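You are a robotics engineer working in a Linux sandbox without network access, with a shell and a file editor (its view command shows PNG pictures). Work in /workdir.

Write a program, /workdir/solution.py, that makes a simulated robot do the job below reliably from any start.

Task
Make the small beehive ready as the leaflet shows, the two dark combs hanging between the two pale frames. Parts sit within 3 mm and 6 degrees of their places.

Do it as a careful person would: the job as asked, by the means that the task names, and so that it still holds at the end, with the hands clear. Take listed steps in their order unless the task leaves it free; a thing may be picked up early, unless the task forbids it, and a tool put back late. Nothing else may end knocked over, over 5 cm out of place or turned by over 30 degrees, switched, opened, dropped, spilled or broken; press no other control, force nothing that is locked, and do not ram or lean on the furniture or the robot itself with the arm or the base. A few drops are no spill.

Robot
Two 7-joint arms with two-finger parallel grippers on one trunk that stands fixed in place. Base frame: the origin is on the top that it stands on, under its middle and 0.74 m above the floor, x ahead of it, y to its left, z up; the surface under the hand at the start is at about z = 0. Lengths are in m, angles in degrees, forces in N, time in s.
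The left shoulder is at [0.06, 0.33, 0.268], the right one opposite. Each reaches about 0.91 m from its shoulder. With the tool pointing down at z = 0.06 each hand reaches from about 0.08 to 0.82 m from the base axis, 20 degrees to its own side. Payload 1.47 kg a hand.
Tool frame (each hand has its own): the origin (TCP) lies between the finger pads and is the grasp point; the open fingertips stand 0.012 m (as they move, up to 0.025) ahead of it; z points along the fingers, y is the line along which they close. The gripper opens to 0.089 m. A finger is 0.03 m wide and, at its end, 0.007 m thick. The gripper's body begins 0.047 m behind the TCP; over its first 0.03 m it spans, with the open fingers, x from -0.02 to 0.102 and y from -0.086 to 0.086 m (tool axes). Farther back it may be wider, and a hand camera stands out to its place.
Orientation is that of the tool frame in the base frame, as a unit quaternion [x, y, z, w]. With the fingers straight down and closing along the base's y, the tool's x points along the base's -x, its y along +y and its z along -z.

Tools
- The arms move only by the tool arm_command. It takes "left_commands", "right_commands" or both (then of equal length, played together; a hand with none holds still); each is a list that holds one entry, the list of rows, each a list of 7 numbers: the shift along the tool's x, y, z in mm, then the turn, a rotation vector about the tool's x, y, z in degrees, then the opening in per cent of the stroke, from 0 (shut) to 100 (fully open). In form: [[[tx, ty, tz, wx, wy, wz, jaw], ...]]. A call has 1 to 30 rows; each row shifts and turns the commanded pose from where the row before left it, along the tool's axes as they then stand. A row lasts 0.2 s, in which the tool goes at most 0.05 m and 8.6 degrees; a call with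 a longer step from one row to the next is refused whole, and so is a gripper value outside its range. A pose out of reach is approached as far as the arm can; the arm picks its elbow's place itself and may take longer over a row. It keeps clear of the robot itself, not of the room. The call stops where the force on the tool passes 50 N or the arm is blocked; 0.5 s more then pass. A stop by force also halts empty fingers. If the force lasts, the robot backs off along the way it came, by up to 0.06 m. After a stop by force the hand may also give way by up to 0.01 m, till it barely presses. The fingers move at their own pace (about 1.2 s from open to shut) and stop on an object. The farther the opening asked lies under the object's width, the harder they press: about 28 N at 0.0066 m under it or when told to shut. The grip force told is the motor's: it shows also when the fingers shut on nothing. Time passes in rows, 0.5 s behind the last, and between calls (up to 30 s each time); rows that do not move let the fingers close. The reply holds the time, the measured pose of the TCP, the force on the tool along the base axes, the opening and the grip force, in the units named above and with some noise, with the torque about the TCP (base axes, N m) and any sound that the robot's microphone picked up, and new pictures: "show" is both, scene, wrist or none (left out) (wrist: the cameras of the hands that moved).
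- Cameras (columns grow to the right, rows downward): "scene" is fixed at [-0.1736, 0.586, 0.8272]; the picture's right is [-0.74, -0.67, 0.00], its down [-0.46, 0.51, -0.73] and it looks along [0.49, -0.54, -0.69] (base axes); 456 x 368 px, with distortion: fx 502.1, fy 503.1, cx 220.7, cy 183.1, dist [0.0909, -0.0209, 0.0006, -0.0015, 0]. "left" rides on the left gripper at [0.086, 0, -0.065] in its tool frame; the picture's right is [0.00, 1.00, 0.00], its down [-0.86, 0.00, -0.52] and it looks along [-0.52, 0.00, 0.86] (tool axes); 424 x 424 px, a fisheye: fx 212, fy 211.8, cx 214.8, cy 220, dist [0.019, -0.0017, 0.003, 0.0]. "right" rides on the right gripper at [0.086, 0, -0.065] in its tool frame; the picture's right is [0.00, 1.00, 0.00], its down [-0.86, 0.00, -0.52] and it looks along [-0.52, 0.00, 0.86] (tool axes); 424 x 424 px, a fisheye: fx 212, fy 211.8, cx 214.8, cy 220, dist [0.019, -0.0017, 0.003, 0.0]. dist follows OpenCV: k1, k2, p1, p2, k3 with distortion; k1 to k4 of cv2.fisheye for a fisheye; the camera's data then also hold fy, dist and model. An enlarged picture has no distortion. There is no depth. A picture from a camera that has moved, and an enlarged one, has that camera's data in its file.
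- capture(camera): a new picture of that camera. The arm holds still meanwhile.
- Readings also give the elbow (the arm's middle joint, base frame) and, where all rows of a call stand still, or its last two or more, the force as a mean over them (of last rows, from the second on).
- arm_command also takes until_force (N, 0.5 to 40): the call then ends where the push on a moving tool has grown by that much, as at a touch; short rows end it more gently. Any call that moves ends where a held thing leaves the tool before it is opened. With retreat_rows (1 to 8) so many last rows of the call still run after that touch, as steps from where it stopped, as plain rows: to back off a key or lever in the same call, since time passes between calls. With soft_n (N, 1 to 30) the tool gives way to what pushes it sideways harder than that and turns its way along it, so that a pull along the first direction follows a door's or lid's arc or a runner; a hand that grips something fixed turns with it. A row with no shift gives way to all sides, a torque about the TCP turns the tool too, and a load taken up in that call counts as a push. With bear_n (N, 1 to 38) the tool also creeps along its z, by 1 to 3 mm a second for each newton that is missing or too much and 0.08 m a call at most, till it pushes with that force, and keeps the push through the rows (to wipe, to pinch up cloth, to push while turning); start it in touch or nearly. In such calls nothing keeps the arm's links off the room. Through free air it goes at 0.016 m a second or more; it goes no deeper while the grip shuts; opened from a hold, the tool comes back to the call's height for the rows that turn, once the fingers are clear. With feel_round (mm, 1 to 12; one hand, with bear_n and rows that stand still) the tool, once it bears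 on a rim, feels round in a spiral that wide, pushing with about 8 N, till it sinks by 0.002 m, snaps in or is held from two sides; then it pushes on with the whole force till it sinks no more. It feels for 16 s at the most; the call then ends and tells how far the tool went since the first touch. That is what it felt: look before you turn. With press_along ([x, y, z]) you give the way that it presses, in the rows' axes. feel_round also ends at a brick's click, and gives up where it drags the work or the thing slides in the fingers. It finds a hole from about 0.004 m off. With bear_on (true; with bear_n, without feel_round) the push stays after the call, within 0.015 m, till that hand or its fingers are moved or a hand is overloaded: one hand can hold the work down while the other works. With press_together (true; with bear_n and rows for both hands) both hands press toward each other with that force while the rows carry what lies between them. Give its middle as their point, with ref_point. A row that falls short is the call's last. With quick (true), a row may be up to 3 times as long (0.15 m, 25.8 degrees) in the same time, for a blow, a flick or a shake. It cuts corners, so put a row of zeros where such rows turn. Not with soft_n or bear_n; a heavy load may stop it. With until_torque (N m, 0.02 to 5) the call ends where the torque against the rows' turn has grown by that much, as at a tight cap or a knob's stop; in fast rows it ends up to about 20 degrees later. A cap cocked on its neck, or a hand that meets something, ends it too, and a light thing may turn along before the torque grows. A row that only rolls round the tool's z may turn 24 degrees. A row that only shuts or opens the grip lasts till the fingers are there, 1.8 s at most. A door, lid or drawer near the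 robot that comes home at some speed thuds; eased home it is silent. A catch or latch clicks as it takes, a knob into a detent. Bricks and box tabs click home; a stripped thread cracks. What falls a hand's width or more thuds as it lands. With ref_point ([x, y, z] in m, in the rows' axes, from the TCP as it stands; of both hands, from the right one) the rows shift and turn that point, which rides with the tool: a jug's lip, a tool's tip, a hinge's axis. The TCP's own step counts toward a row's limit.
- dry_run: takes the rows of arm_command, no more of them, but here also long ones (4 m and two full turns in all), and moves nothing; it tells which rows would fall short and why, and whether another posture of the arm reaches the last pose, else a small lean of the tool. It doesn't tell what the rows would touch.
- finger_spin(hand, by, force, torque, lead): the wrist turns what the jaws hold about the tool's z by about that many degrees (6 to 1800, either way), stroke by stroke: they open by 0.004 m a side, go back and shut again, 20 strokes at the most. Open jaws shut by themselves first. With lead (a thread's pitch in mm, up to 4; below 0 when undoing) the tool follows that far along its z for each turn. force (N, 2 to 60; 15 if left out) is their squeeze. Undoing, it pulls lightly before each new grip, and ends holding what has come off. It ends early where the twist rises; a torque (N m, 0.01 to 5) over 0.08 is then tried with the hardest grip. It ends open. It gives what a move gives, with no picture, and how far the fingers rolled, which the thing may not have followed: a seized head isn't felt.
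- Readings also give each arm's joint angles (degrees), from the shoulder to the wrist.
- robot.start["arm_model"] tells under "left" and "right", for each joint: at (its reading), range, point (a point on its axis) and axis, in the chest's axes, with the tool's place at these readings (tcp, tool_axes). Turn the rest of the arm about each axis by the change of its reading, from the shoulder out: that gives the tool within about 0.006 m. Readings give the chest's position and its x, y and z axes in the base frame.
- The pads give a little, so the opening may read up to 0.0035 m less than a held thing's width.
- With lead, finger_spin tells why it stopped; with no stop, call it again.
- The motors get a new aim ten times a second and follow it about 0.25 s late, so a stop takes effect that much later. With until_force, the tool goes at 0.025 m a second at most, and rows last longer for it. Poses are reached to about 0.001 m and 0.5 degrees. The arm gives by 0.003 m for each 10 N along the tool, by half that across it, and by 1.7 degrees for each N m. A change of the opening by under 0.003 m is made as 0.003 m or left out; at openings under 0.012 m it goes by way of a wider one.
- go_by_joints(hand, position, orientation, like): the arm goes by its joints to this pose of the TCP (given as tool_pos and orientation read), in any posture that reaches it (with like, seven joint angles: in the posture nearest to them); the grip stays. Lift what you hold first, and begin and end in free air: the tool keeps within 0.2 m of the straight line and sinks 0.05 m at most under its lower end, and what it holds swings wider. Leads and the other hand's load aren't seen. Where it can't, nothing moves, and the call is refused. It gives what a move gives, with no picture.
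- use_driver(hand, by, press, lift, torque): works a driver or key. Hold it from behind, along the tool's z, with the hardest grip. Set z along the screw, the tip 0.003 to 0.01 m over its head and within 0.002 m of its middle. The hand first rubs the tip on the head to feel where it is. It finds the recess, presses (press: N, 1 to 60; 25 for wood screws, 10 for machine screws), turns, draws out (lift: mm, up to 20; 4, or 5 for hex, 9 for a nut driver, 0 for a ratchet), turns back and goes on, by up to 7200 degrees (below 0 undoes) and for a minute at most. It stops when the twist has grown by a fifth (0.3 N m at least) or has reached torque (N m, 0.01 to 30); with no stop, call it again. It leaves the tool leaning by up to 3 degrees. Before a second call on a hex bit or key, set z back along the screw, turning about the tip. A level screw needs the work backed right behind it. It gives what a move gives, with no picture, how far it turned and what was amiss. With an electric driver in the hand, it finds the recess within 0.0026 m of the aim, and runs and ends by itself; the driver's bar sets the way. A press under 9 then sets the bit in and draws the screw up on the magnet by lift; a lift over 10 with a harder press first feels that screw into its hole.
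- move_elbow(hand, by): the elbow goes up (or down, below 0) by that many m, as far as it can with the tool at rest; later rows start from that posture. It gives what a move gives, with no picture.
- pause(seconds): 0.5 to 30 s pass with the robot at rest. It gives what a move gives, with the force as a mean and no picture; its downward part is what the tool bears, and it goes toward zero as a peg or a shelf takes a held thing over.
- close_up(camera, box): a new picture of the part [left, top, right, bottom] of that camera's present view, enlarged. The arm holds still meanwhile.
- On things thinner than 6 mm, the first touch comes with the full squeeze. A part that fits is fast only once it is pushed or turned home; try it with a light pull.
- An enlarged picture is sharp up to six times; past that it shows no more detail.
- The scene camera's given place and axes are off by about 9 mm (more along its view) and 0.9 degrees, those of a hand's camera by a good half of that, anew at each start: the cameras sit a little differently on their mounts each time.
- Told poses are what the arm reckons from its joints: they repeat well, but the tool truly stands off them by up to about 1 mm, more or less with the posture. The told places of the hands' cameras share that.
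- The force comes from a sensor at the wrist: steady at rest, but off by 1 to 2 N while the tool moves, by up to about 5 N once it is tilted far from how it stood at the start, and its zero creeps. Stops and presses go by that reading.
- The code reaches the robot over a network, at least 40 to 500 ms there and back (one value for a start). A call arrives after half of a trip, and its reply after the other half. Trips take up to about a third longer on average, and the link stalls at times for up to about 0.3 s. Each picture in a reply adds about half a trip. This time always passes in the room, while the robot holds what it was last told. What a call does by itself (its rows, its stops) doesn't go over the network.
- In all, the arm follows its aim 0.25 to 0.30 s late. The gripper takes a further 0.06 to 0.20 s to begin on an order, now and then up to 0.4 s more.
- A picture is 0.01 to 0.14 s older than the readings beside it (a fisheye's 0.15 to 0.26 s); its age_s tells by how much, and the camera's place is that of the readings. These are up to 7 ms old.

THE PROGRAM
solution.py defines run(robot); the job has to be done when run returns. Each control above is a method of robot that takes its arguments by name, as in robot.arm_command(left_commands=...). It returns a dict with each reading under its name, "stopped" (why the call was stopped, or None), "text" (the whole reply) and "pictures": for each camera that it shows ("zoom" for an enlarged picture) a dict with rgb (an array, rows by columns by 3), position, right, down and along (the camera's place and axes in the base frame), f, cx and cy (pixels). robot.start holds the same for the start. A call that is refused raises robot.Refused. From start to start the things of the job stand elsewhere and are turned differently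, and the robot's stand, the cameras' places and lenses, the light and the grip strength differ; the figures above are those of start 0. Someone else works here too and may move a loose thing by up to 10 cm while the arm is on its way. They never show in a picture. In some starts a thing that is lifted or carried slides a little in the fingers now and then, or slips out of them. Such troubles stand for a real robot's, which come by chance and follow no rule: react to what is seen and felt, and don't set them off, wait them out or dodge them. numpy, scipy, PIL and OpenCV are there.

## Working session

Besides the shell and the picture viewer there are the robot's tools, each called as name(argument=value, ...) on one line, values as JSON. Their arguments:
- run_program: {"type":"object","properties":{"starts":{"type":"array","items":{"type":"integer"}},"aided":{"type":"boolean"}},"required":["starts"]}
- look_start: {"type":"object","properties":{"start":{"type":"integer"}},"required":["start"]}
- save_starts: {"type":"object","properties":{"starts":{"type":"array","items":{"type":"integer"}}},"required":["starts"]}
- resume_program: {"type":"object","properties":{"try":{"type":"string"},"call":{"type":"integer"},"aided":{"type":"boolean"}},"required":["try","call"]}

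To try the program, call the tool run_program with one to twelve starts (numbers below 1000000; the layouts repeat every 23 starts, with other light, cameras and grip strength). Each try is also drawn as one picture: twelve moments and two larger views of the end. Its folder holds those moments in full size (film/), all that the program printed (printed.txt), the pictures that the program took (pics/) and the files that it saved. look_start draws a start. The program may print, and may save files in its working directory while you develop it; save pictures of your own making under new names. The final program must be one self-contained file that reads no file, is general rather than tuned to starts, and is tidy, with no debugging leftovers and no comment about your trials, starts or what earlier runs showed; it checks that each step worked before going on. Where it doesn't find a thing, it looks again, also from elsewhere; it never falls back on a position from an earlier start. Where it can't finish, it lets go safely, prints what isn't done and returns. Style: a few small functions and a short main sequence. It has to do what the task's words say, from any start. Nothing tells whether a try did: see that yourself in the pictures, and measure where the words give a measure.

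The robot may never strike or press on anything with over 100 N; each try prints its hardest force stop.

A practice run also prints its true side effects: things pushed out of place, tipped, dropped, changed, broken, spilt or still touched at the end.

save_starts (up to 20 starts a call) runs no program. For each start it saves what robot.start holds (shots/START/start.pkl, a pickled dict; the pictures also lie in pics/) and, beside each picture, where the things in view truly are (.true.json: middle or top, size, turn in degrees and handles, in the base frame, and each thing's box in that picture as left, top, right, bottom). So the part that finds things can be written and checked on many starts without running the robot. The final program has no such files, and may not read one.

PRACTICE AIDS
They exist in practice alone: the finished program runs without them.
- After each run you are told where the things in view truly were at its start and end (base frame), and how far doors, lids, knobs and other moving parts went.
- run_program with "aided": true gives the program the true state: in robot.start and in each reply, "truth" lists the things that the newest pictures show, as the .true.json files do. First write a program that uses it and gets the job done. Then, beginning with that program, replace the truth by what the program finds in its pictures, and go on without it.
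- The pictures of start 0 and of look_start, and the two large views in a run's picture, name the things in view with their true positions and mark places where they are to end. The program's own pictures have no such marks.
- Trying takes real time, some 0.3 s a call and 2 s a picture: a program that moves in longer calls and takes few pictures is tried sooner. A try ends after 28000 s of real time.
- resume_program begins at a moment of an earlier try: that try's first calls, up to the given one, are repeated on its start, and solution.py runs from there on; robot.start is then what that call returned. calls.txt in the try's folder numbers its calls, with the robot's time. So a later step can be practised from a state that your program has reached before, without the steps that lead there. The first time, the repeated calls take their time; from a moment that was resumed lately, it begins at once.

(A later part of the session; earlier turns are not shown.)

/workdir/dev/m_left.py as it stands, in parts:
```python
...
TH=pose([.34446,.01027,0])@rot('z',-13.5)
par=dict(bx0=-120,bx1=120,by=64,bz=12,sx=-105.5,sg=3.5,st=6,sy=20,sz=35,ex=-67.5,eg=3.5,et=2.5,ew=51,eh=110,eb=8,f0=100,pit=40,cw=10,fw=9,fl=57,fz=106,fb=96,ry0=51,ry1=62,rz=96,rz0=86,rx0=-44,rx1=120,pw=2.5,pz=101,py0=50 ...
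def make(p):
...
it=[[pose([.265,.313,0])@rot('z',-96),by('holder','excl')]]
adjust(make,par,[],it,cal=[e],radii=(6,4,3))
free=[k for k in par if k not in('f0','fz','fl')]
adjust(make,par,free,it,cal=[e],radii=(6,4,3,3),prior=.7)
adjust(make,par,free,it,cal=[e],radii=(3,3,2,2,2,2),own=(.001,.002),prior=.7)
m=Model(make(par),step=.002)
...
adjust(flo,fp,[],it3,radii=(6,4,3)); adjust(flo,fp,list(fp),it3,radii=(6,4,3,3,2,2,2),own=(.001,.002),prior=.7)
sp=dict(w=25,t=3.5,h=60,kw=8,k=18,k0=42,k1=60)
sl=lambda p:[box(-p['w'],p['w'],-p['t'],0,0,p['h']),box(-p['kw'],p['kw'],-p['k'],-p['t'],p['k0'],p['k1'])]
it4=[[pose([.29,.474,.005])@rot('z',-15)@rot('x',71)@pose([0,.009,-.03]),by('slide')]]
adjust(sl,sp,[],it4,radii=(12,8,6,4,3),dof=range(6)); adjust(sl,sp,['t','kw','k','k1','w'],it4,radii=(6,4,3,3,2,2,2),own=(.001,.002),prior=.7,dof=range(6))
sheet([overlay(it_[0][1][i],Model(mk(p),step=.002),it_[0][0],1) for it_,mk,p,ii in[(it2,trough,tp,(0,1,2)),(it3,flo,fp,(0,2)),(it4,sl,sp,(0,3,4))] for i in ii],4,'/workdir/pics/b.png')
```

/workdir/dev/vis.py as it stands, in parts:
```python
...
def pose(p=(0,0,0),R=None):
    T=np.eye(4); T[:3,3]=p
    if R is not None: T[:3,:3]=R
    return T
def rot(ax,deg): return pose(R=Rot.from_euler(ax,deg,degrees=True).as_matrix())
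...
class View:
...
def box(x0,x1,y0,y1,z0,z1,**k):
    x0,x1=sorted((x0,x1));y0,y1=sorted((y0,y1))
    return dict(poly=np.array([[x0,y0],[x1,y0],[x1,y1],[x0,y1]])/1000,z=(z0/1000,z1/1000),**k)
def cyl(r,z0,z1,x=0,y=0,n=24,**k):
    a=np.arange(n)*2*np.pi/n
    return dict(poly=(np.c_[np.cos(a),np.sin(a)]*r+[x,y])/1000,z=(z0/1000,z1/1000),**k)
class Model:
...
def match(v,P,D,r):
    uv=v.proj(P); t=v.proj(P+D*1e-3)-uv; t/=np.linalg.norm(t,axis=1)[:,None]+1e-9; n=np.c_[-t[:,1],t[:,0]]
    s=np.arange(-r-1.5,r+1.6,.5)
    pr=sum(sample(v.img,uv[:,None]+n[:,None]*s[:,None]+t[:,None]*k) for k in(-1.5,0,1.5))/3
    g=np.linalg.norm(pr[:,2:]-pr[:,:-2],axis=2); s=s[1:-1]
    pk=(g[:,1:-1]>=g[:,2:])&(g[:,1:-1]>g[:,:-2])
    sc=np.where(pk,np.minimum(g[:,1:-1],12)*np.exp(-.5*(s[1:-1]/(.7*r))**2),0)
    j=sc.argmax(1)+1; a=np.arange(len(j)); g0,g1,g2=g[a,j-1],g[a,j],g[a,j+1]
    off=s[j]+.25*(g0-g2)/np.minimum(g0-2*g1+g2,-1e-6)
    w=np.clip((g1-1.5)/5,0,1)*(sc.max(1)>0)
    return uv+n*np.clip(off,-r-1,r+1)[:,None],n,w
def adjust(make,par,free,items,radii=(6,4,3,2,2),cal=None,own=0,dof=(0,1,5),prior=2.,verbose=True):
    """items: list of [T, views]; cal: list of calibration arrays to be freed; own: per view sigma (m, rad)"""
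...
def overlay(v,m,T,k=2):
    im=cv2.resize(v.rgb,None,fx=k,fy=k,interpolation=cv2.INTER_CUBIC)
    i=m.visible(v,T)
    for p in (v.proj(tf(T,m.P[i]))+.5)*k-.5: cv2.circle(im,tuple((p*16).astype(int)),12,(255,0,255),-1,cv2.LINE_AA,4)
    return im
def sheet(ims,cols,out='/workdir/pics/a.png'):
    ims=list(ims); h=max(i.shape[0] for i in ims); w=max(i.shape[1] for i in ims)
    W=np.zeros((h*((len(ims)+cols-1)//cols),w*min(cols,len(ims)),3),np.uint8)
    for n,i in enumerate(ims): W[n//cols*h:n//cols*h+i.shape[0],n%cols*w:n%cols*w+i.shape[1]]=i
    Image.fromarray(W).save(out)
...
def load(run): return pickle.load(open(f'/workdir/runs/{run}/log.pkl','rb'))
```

View /workdir/pics/a.png

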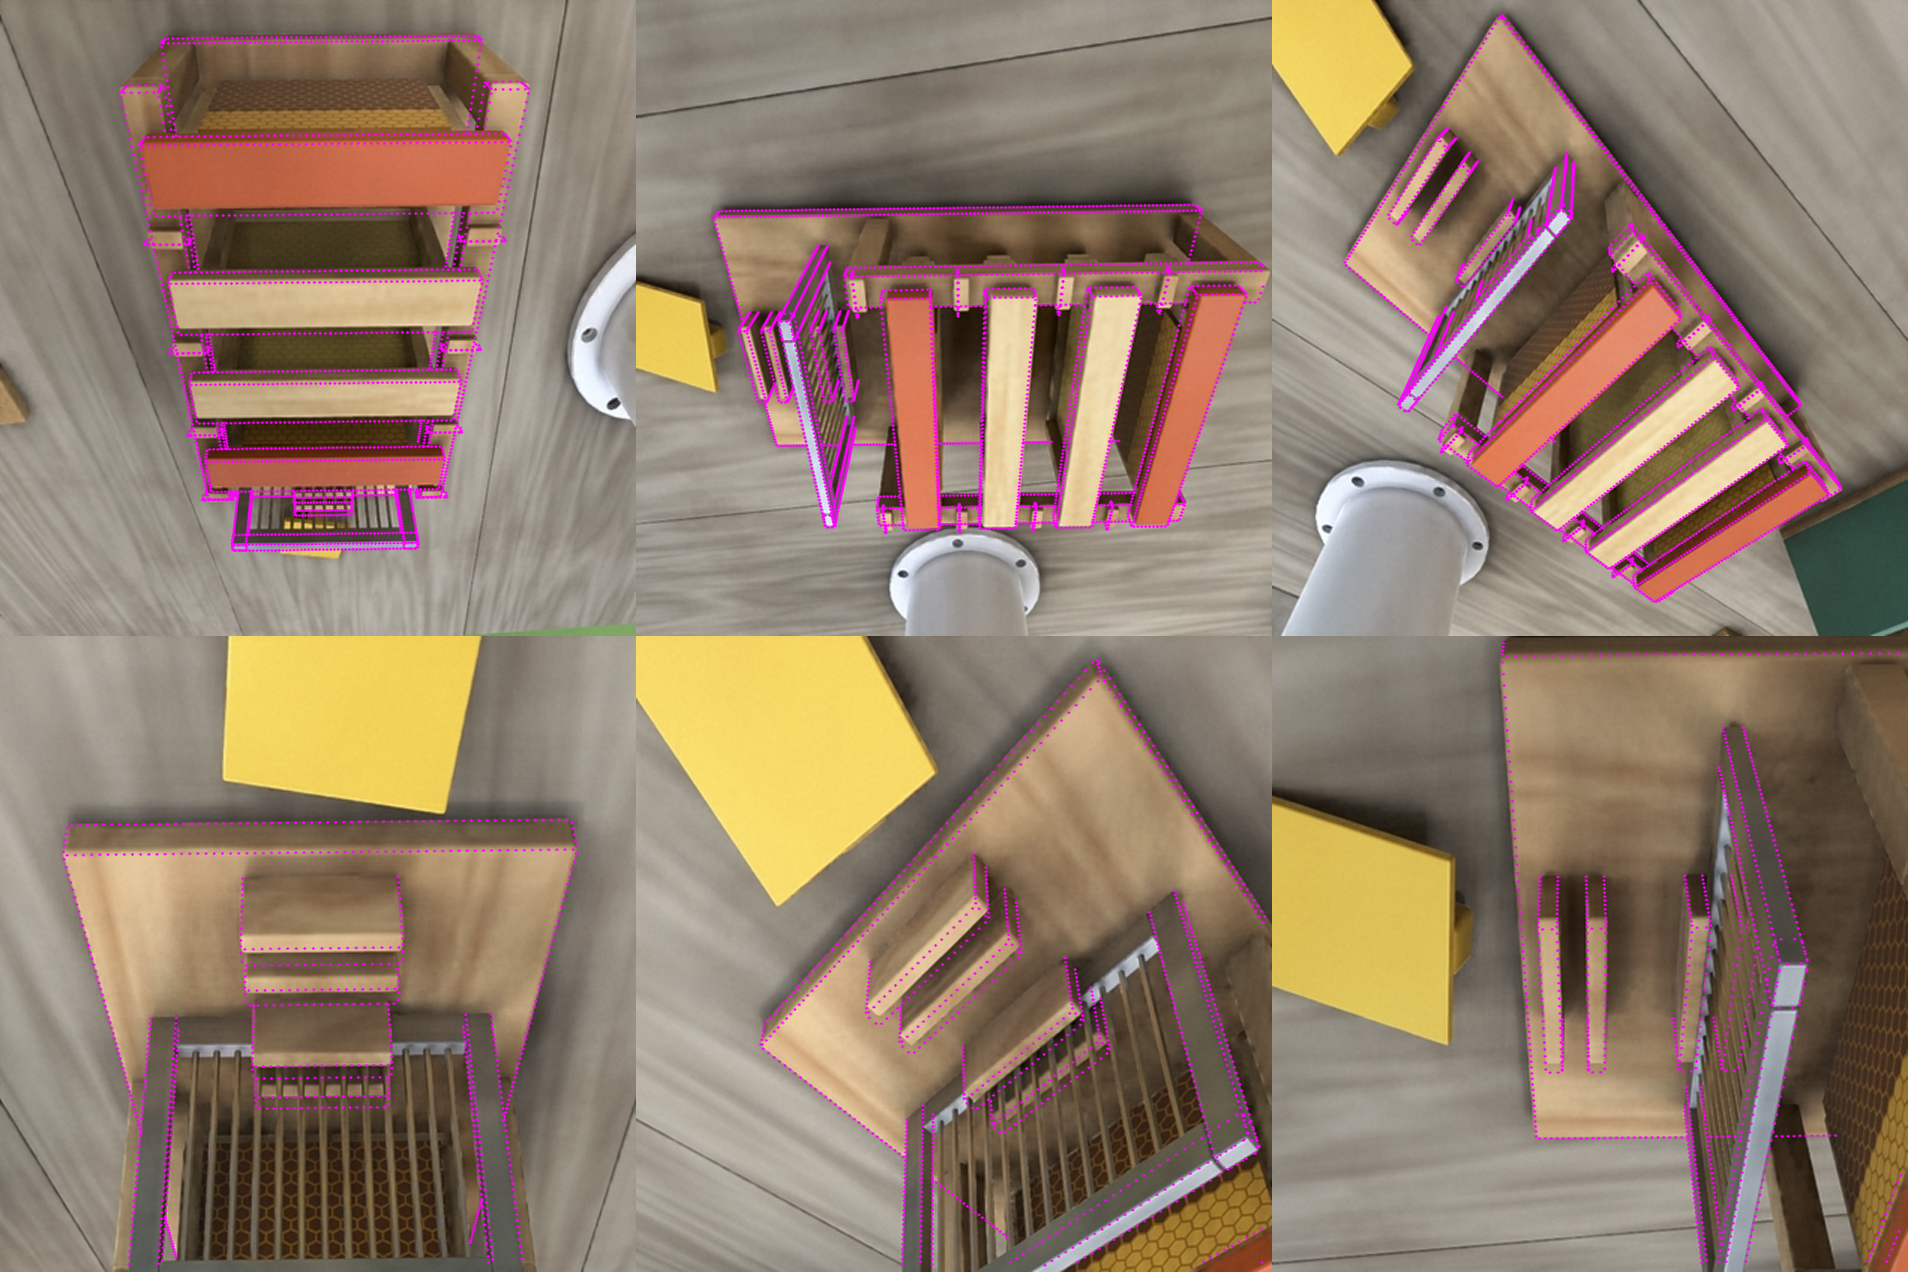

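View /workdir/pics/b.png

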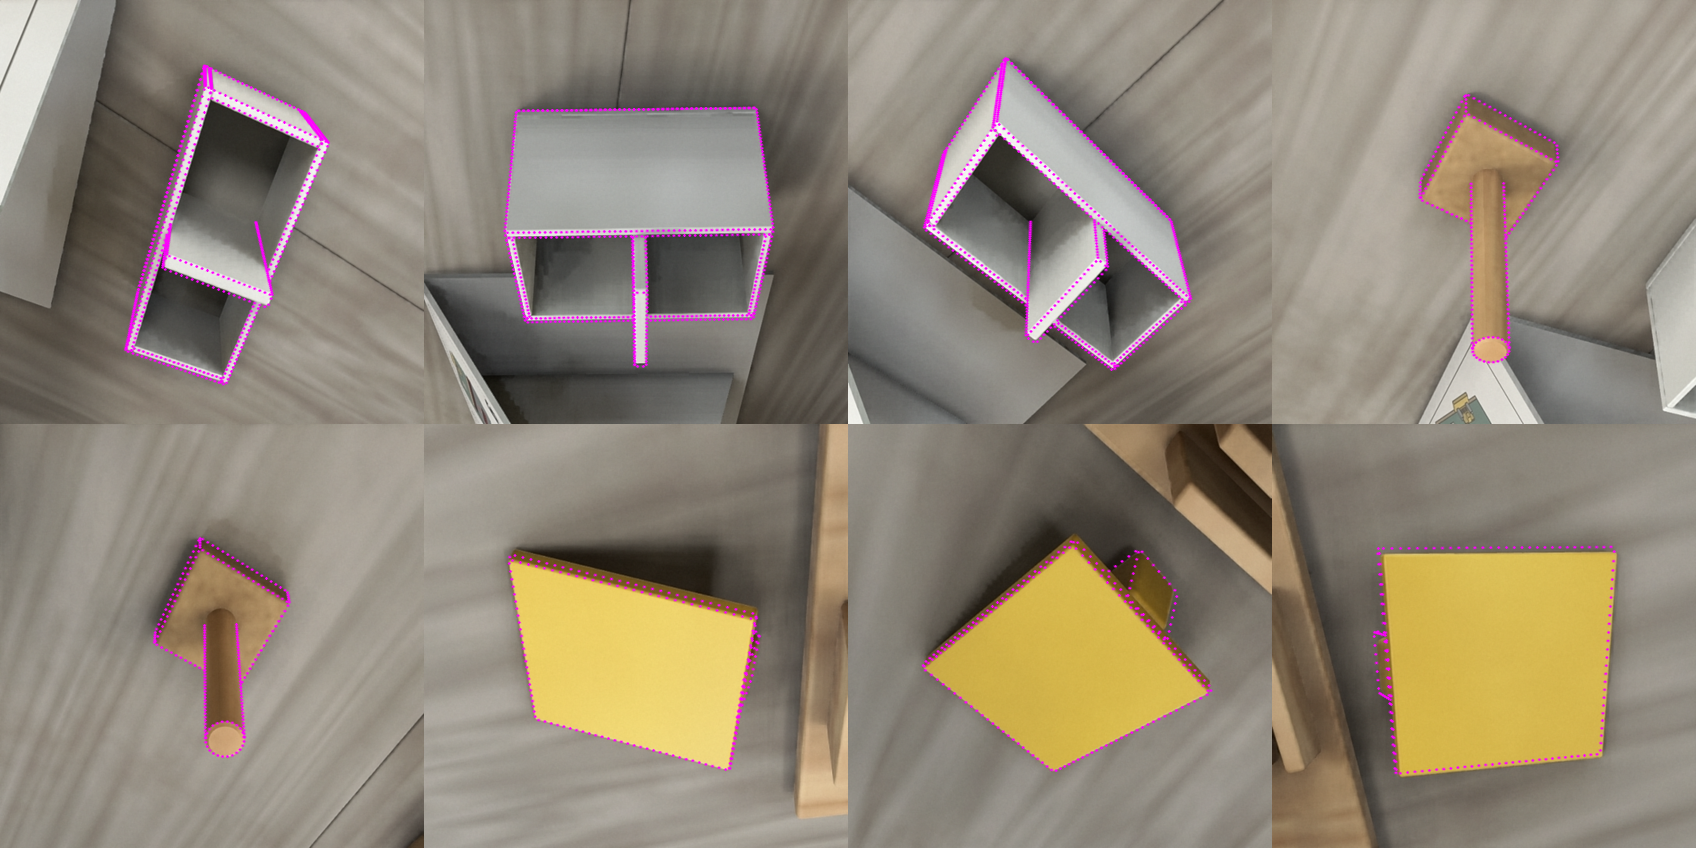

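```bash
cd /workdir/dev; python3 - <<'E'
s=open('m_left.py').read()
s=s.replace("par=dict(bx0=-120","adjust(ns['make'],hp,[],[[TH,by('hive')]],cal=[e],radii=(6,4,3,2,2),own=(.001,.002))\npar=dict(bx0=-120")
s=s.replace("sx=-105.5,sg=3.5,st=6,sy=20,sz=35","sx=-105,sg=3.6,st=5,sy=20,sz=34").replace("pw=2.5,pz=101,py0=50,py1=64","pw=2.5,pz=101,py0=50,py1=64").replace("cw=10,fw=9","cw=9.5,fw=9").replace("if k not in('f0','fz','fl')","if k not in('f0','fz','fl','pw','pz','py0','py1','bz')").replace("cal=[e],radii=(6,4,3))","radii=(4,3))").replace("cal=[e],radii=(6,4,3,3),prior=.7","radii=(2,2),prior=.2,own=(.001,.002)").replace("it,cal=[e],radii=(3,3,2,2,2,2)","it,radii=(2,2,2,2)").replace("t=3.5,h=60,kw=8,k=18,k0=42","t=4,h=60,kw=7.5,k=18,k0=40").replace("radii=(6,4,3,3,2,2,2),own=(.001,.002),prior=.7,dof=range(6))","radii=(4,3,3,2,2,2),own=(.001,.002),prior=.7,dof=range(6))").replace("adjust(sl,sp,[],it4,radii=(12,8,6,4,3),dof=range(6));","adjust(sl,sp,[],it4,radii=(12,8,6,4,3),dof=range(6),own=(.001,.002));")
open('m_left.py','w').write(s)
s=open('vis.py').read().replace("w=np.clip((g1-1.5)/5,0,1)","w=np.clip((g1-1)/4,0,1)"); open('vis.py','w').write(s)
E
python3 m_left.py | grep -v '^{}'
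cat > m_right.py <<'E'
from vis import *
np.set_printoptions(linewidth=200,suppress=True)
e=np.array([.0033,.0024,.006,*np.radians([.444,-.09,-.384])])
V=[View(c,e) for c in load('006_start0') if not c.get('model')]
by=lambda *t:[v for v in V if v.c['tag'] in t]
own=(.0015,.003); out=[]
def go(mk,p,T,vs,fixed=(),dof=(0,1,5)):
    it=[[T,vs]]; adjust(mk,p,[],it,radii=(10,6,4,3),own=own,verbose=False,dof=dof); adjust(mk,p,[k for k in p if k not in fixed],it,radii=(10,8,6,4,3,3,2,2,2),own=own,prior=1,dof=dof)
    out.extend(overlay(v,Model(mk(p),step=.003),it[0][0],1) for v in vs[:3])
def crown(p):
    g=type('o',(),p); return [box(-g.x,g.x,-g.y,g.y,0,g.t),box(g.hx-g.hw,g.hx+g.hw,-g.hl,g.hl,g.t,g.H),cyl(g.r1,g.t,g.t+.01,g.x1,use='t'),cyl(g.r2,g.t,g.t+.01,g.x2,use='t')]
go(crown,dict(x=116,y=61,t=6,hx=18,hw=7,hl=38,H=23,r1=14,x1=83,r2=8,x2=-31),pose([.269,-.279,0])@rot('z',-87),by('crown'),('H',))
def roof(p):
    g=type('o',(),p); return [box(-g.x,g.x,-g.y,g.y,g.h-g.t,g.h),box(-g.sx,g.sx,-g.sy,g.sy,0,g.h-g.t),box(-g.hl,g.hl,-g.hw,g.hw,g.h,g.H)]
go(roof,dict(x=135,y=80,h=41,t=2,sx=133,sy=78,hl=55,hw=8,H=57),pose([.508,-.269,0])@rot('z',176),by('roof')+by('crown'),('H','x'))
go(lambda p:[cyl(p['r'],p['z0'],p['z1']),cyl(p['r2'],p['z1'],p['H'],use='t')],dict(r=18,z0=4,z1=18,r2=16,H=20.5),pose([.381,-.572,0]),by('bung'),dof=(0,1))
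go(lambda p:[cyl(p['r0'],0,p['z0']),cyl(p['r'],p['z0'],p['z1']),cyl(p['r2'],p['z1'],p['H'],use='t')],dict(r0=7.5,r=12,z0=38,z1=52,r2=10,H=54),pose([.177,-.502,0]),by('cage'),('H',),dof=(0,1))
sheet(out,6,'/workdir/pics/a.png')
E
python3 m_right.py
```

```text
median px 0.213 n 3894 of 4138
[344.02  10.29   0.  ] [-13.25   0.     0.  ]
cal [-4.32  2.18 -4.13] [-0.245  0.436  0.558]
median px 0.948 n 7099 of 16796
[265.02 313.07   0.  ] [-95.93   0.     0.  ]
median px 0.579 n 6187 of 16729
{'bx0': (-119.87, 0.1), 'bx1': (119.99, 0.13), 'by': (63.74, 0.07), 'sx': (-104.76, 0.08), 'sg': (3.61, 0.05), 'st': (4.67, 0.07), 'sy': (19.69, 0.04), 'sz': (34.06, 0.12), 'ex': (-67.51, 0.07), 'eg': (3.58, 0.07), 'et': (2.31, 0.02), 'ew': (50.98, 0.03), 'eh': (109.97, 0.11), 'eb': (7.61, 0.04), 'pit': (40.13, 0.04), 'cw': (9.32, 0.1), 'fw': (9.04, 0.12), 'fb': (95.98, 0.13), 'ry0': (50.51, 0.09), 'ry1': (61.95, 0.1), 'rz': (95.95, 0.12), 'rz0': (85.96, 0.15), 'rx0': (-44.2, 0.1), 'rx1': (120.22, 0.1)}
[265.08 313.11   0.  ] [-95.91   0.     0.  ]
median px 0.528 n 5909 of 16486
{'bx0': (-118.73, 0.13), 'bx1': (120.74, 0.17), 'by': (63.53, 0.07), 'sx': (-104.21, 0.11), 'sg': (3.62, 0.06), 'st': (4.64, 0.08), 'sy': (19.65, 0.04), 'sz': (34.28, 0.17), 'ex': (-66.95, 0.1), 'eg': (3.63, 0.08), 'et': (2.31, 0.02), 'ew': (50.98, 0.03), 'eh': (109.87, 0.13), 'eb': (7.61, 0.04), 'pit': (40.19, 0.05), 'cw': (9.68, 0.11), 'fw': (9.56, 0.12), 'fb': (96.33, 0.19), 'ry0': (50.49, 0.1), 'ry1': (62.03, 0.12), 'rz': (96.2, 0.15), 'rz0': (86.03, 0.23), 'rx0': (-43.94, 0.13), 'rx1': (120.42, 0.13)}
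[265.12 313.68   0.  ] [-95.9   0.    0. ]
median px 0.956 n 880 of 2310
[616.2  342.45   0.  ] [98.97  0.    0.  ]
median px 0.423 n 877 of 2488
{'x': (23.34, 0.05), 'y': (50.37, 0.06), 'h': (68.25, 0.21), 'w': (2.24, 0.07), 'tw': (2.35, 0.06), 'th': (97.81, 0.29), 'tx': (20.43, 0.05)}
[616.03 342.49   0.  ] [99.19  0.    0.  ]
median px 1.356 n 557 of 718
[478.56 328.7    0.  ] [-179.14    0.      0.  ]
median px 0.23 n 643 of 712
{'w': (18.77, 0.03), 'h': (10.25, 0.15), 'r': (6.02, 0.02), 'H': (88.85, 0.11)}
[478.61 328.33   0.  ] [-179.27    0.      0.  ]
median px 0.706 n 677 of 914
[297.69 504.36   3.09] [-14.8   -0.27  71.35]
median px 0.518 n 559 of 884
{'t': (2.65, 0.16), 'kw': (7.25, 0.08), 'k': (18.47, 0.27), 'k1': (59.52, 0.09), 'w': (24.78, 0.05)}
[297.87 504.18   3.68] [-14.68  -0.33  71.29]
median px 0.575 n 115 of 1020
{'x': (121.31, 0.32), 'y': (63.46, 0.4), 't': (1.36, 0.5), 'hx': (13.95, 0.42), 'hw': (6.33, 0.39), 'hl': (43.02, 0.28), 'r1': (12.95, 0.99), 'x1': (76.25, 0.44), 'r2': (7.59, 0.98), 'x2': (-37.29, 0.38)}
[ 271.38 -278.59    0.  ] [-86.55   0.     0.  ]
median px 0.374 n 2531 of 2801
{'y': (79.74, 0.06), 'h': (37.08, 0.16), 't': (-0.05, 0.13), 'sx': (134.84, 0.07), 'sy': (79.68, 0.06), 'hl': (58.43, 0.26), 'hw': (9.62, 0.09)}
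[ 508.34 -269.66    0.  ] [175.79   0.     0.  ]
median px 0.073 n 146 of 178
{'r': (18.1, 0.04), 'z0': (5.56, 0.33), 'z1': (17.65, 0.31), 'r2': (16.09, 0.05), 'H': (19.71, 0.31)}
[ 379.93 -571.75    0.  ] [0. 0. 0.]
median px 0.22 n 206 of 239
{'r0': (6.93, 0.05), 'r': (12.08, 0.02), 'z0': (37.23, 0.15), 'z1': (51.96, 0.07), 'r2': (10.06, 0.03)}
[ 176.09 -502.32    0.  ] [0. 0. 0.]
```

View /workdir/pics/a.png

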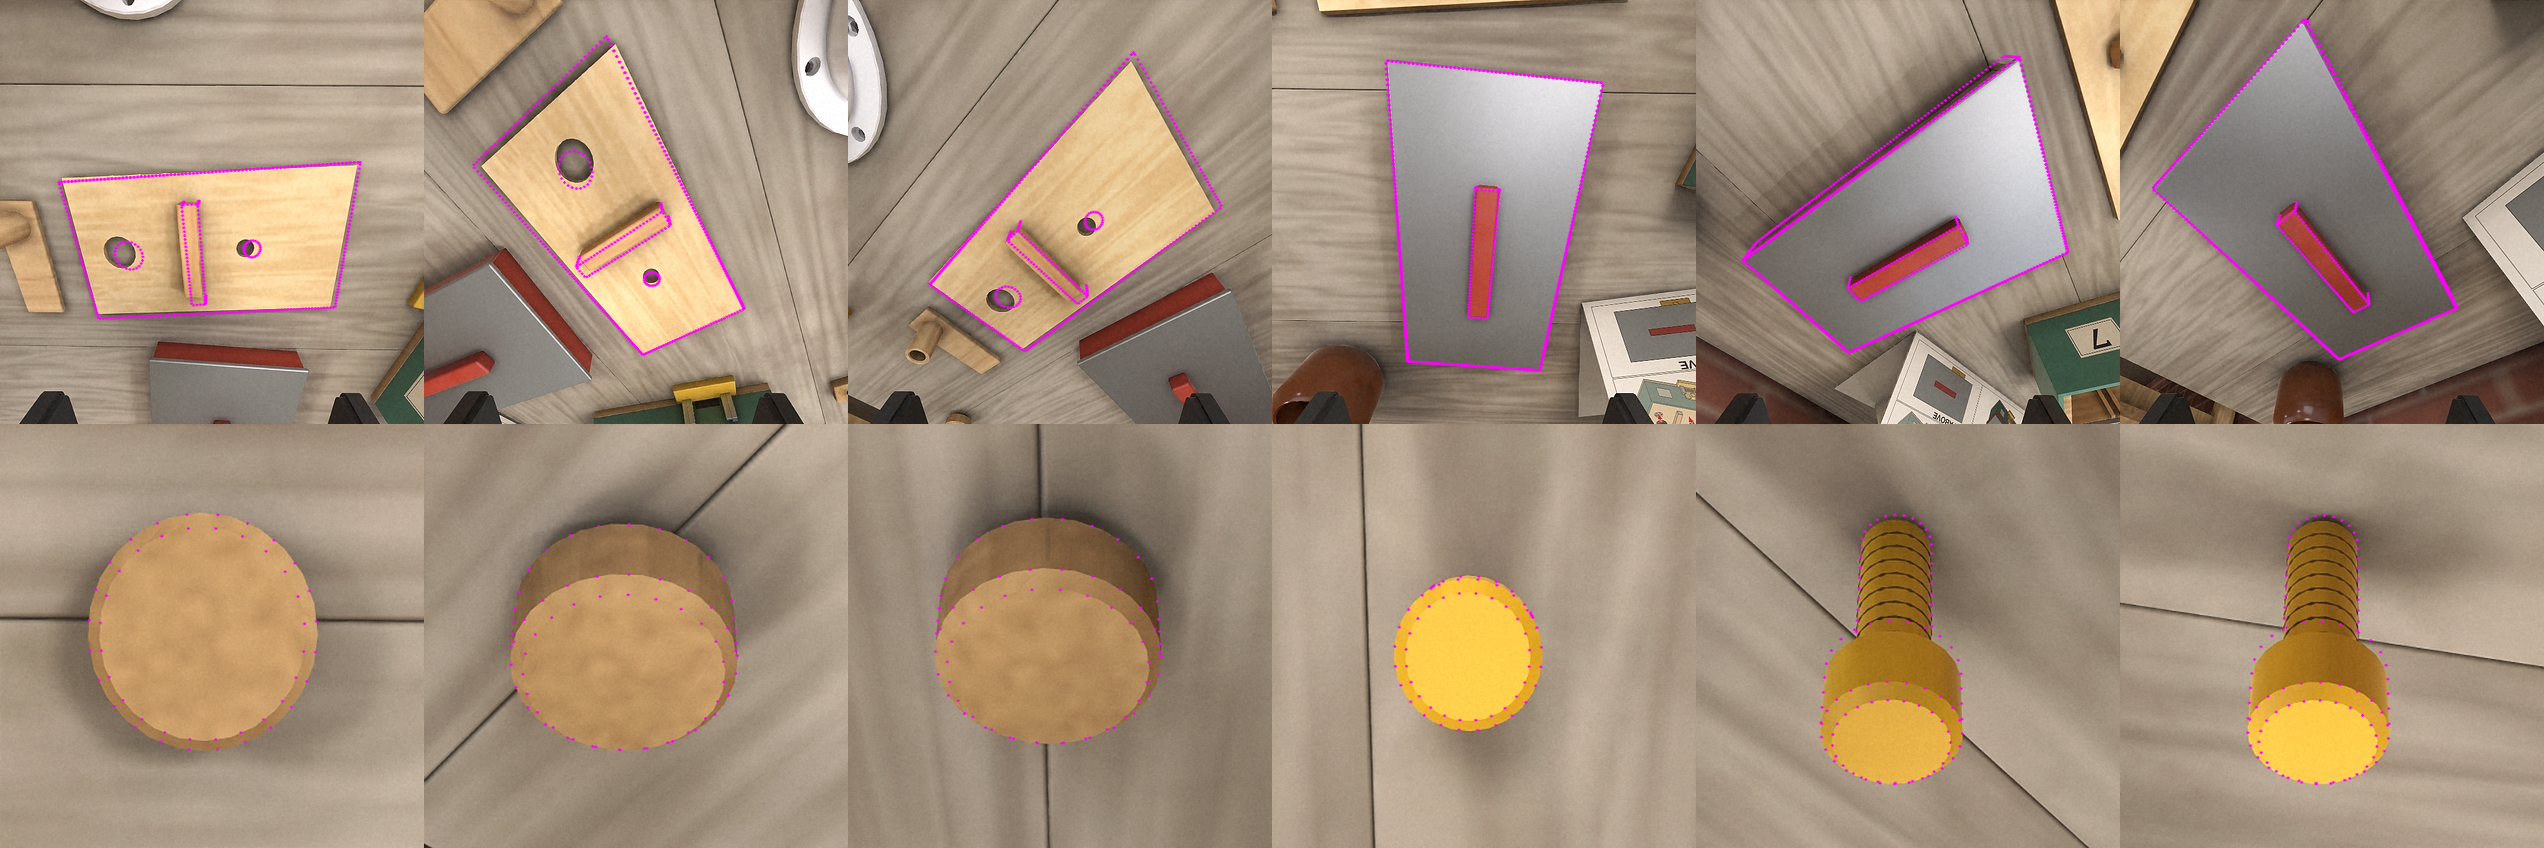

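```bash
cd /workdir/dev; python3 - <<'E'
s=open('m_right.py').read()
s=s.replace("radii=(10,6,4,3),own=own,","radii=(6,4,3),").replace("radii=(10,8,6,4,3,3,2,2,2),own=own,prior=1","radii=(4,4,3,3,2,2,2),own=own,prior=.4").replace("t=6,hx=18,hw=7,hl=38,H=23,r1=14,x1=83,r2=8,x2=-31","t=8,hx=16,hw=7,hl=40,H=23,r1=14,x1=80,r2=8,x2=-31").replace("('H',))\ndef","('H','x'))\ndef").replace("h=41,t=2,sx=133,sy=78,hl=55,hw=8","h=39,t=2,sx=133,sy=78,hl=59,hw=9").replace("sheet(out,6,","sheet(out[:6],3,").replace("it[0][0],1)","it[0][0],1.4)")
s=s[:s.index('go(lambda')]+s[s.index('sheet('):]
open('m_right.py','w').write(s)
E
python3 m_right.py
```

```text
median px 0.832 n 169 of 1023
{'y': (61.45, 0.23), 't': (6.94, 0.3), 'hx': (16.38, 0.3), 'hw': (6.89, 0.3), 'hl': (41.46, 0.25), 'r1': (14.02, 0.4), 'x1': (78.35, 0.29), 'r2': (7.99, 0.4), 'x2': (-33.11, 0.26)}
[ 269.61 -277.42    0.  ] [-87.2   0.    0. ]
median px 0.388 n 2458 of 2817
{'y': (79.66, 0.06), 'h': (37.14, 0.14), 't': (-0.65, 0.13), 'sx': (132.58, 0.11), 'sy': (79.47, 0.06), 'hl': (59.29, 0.23), 'hw': (9.55, 0.09)}
[ 508.36 -269.7     0.  ] [175.79   0.     0.  ]
```

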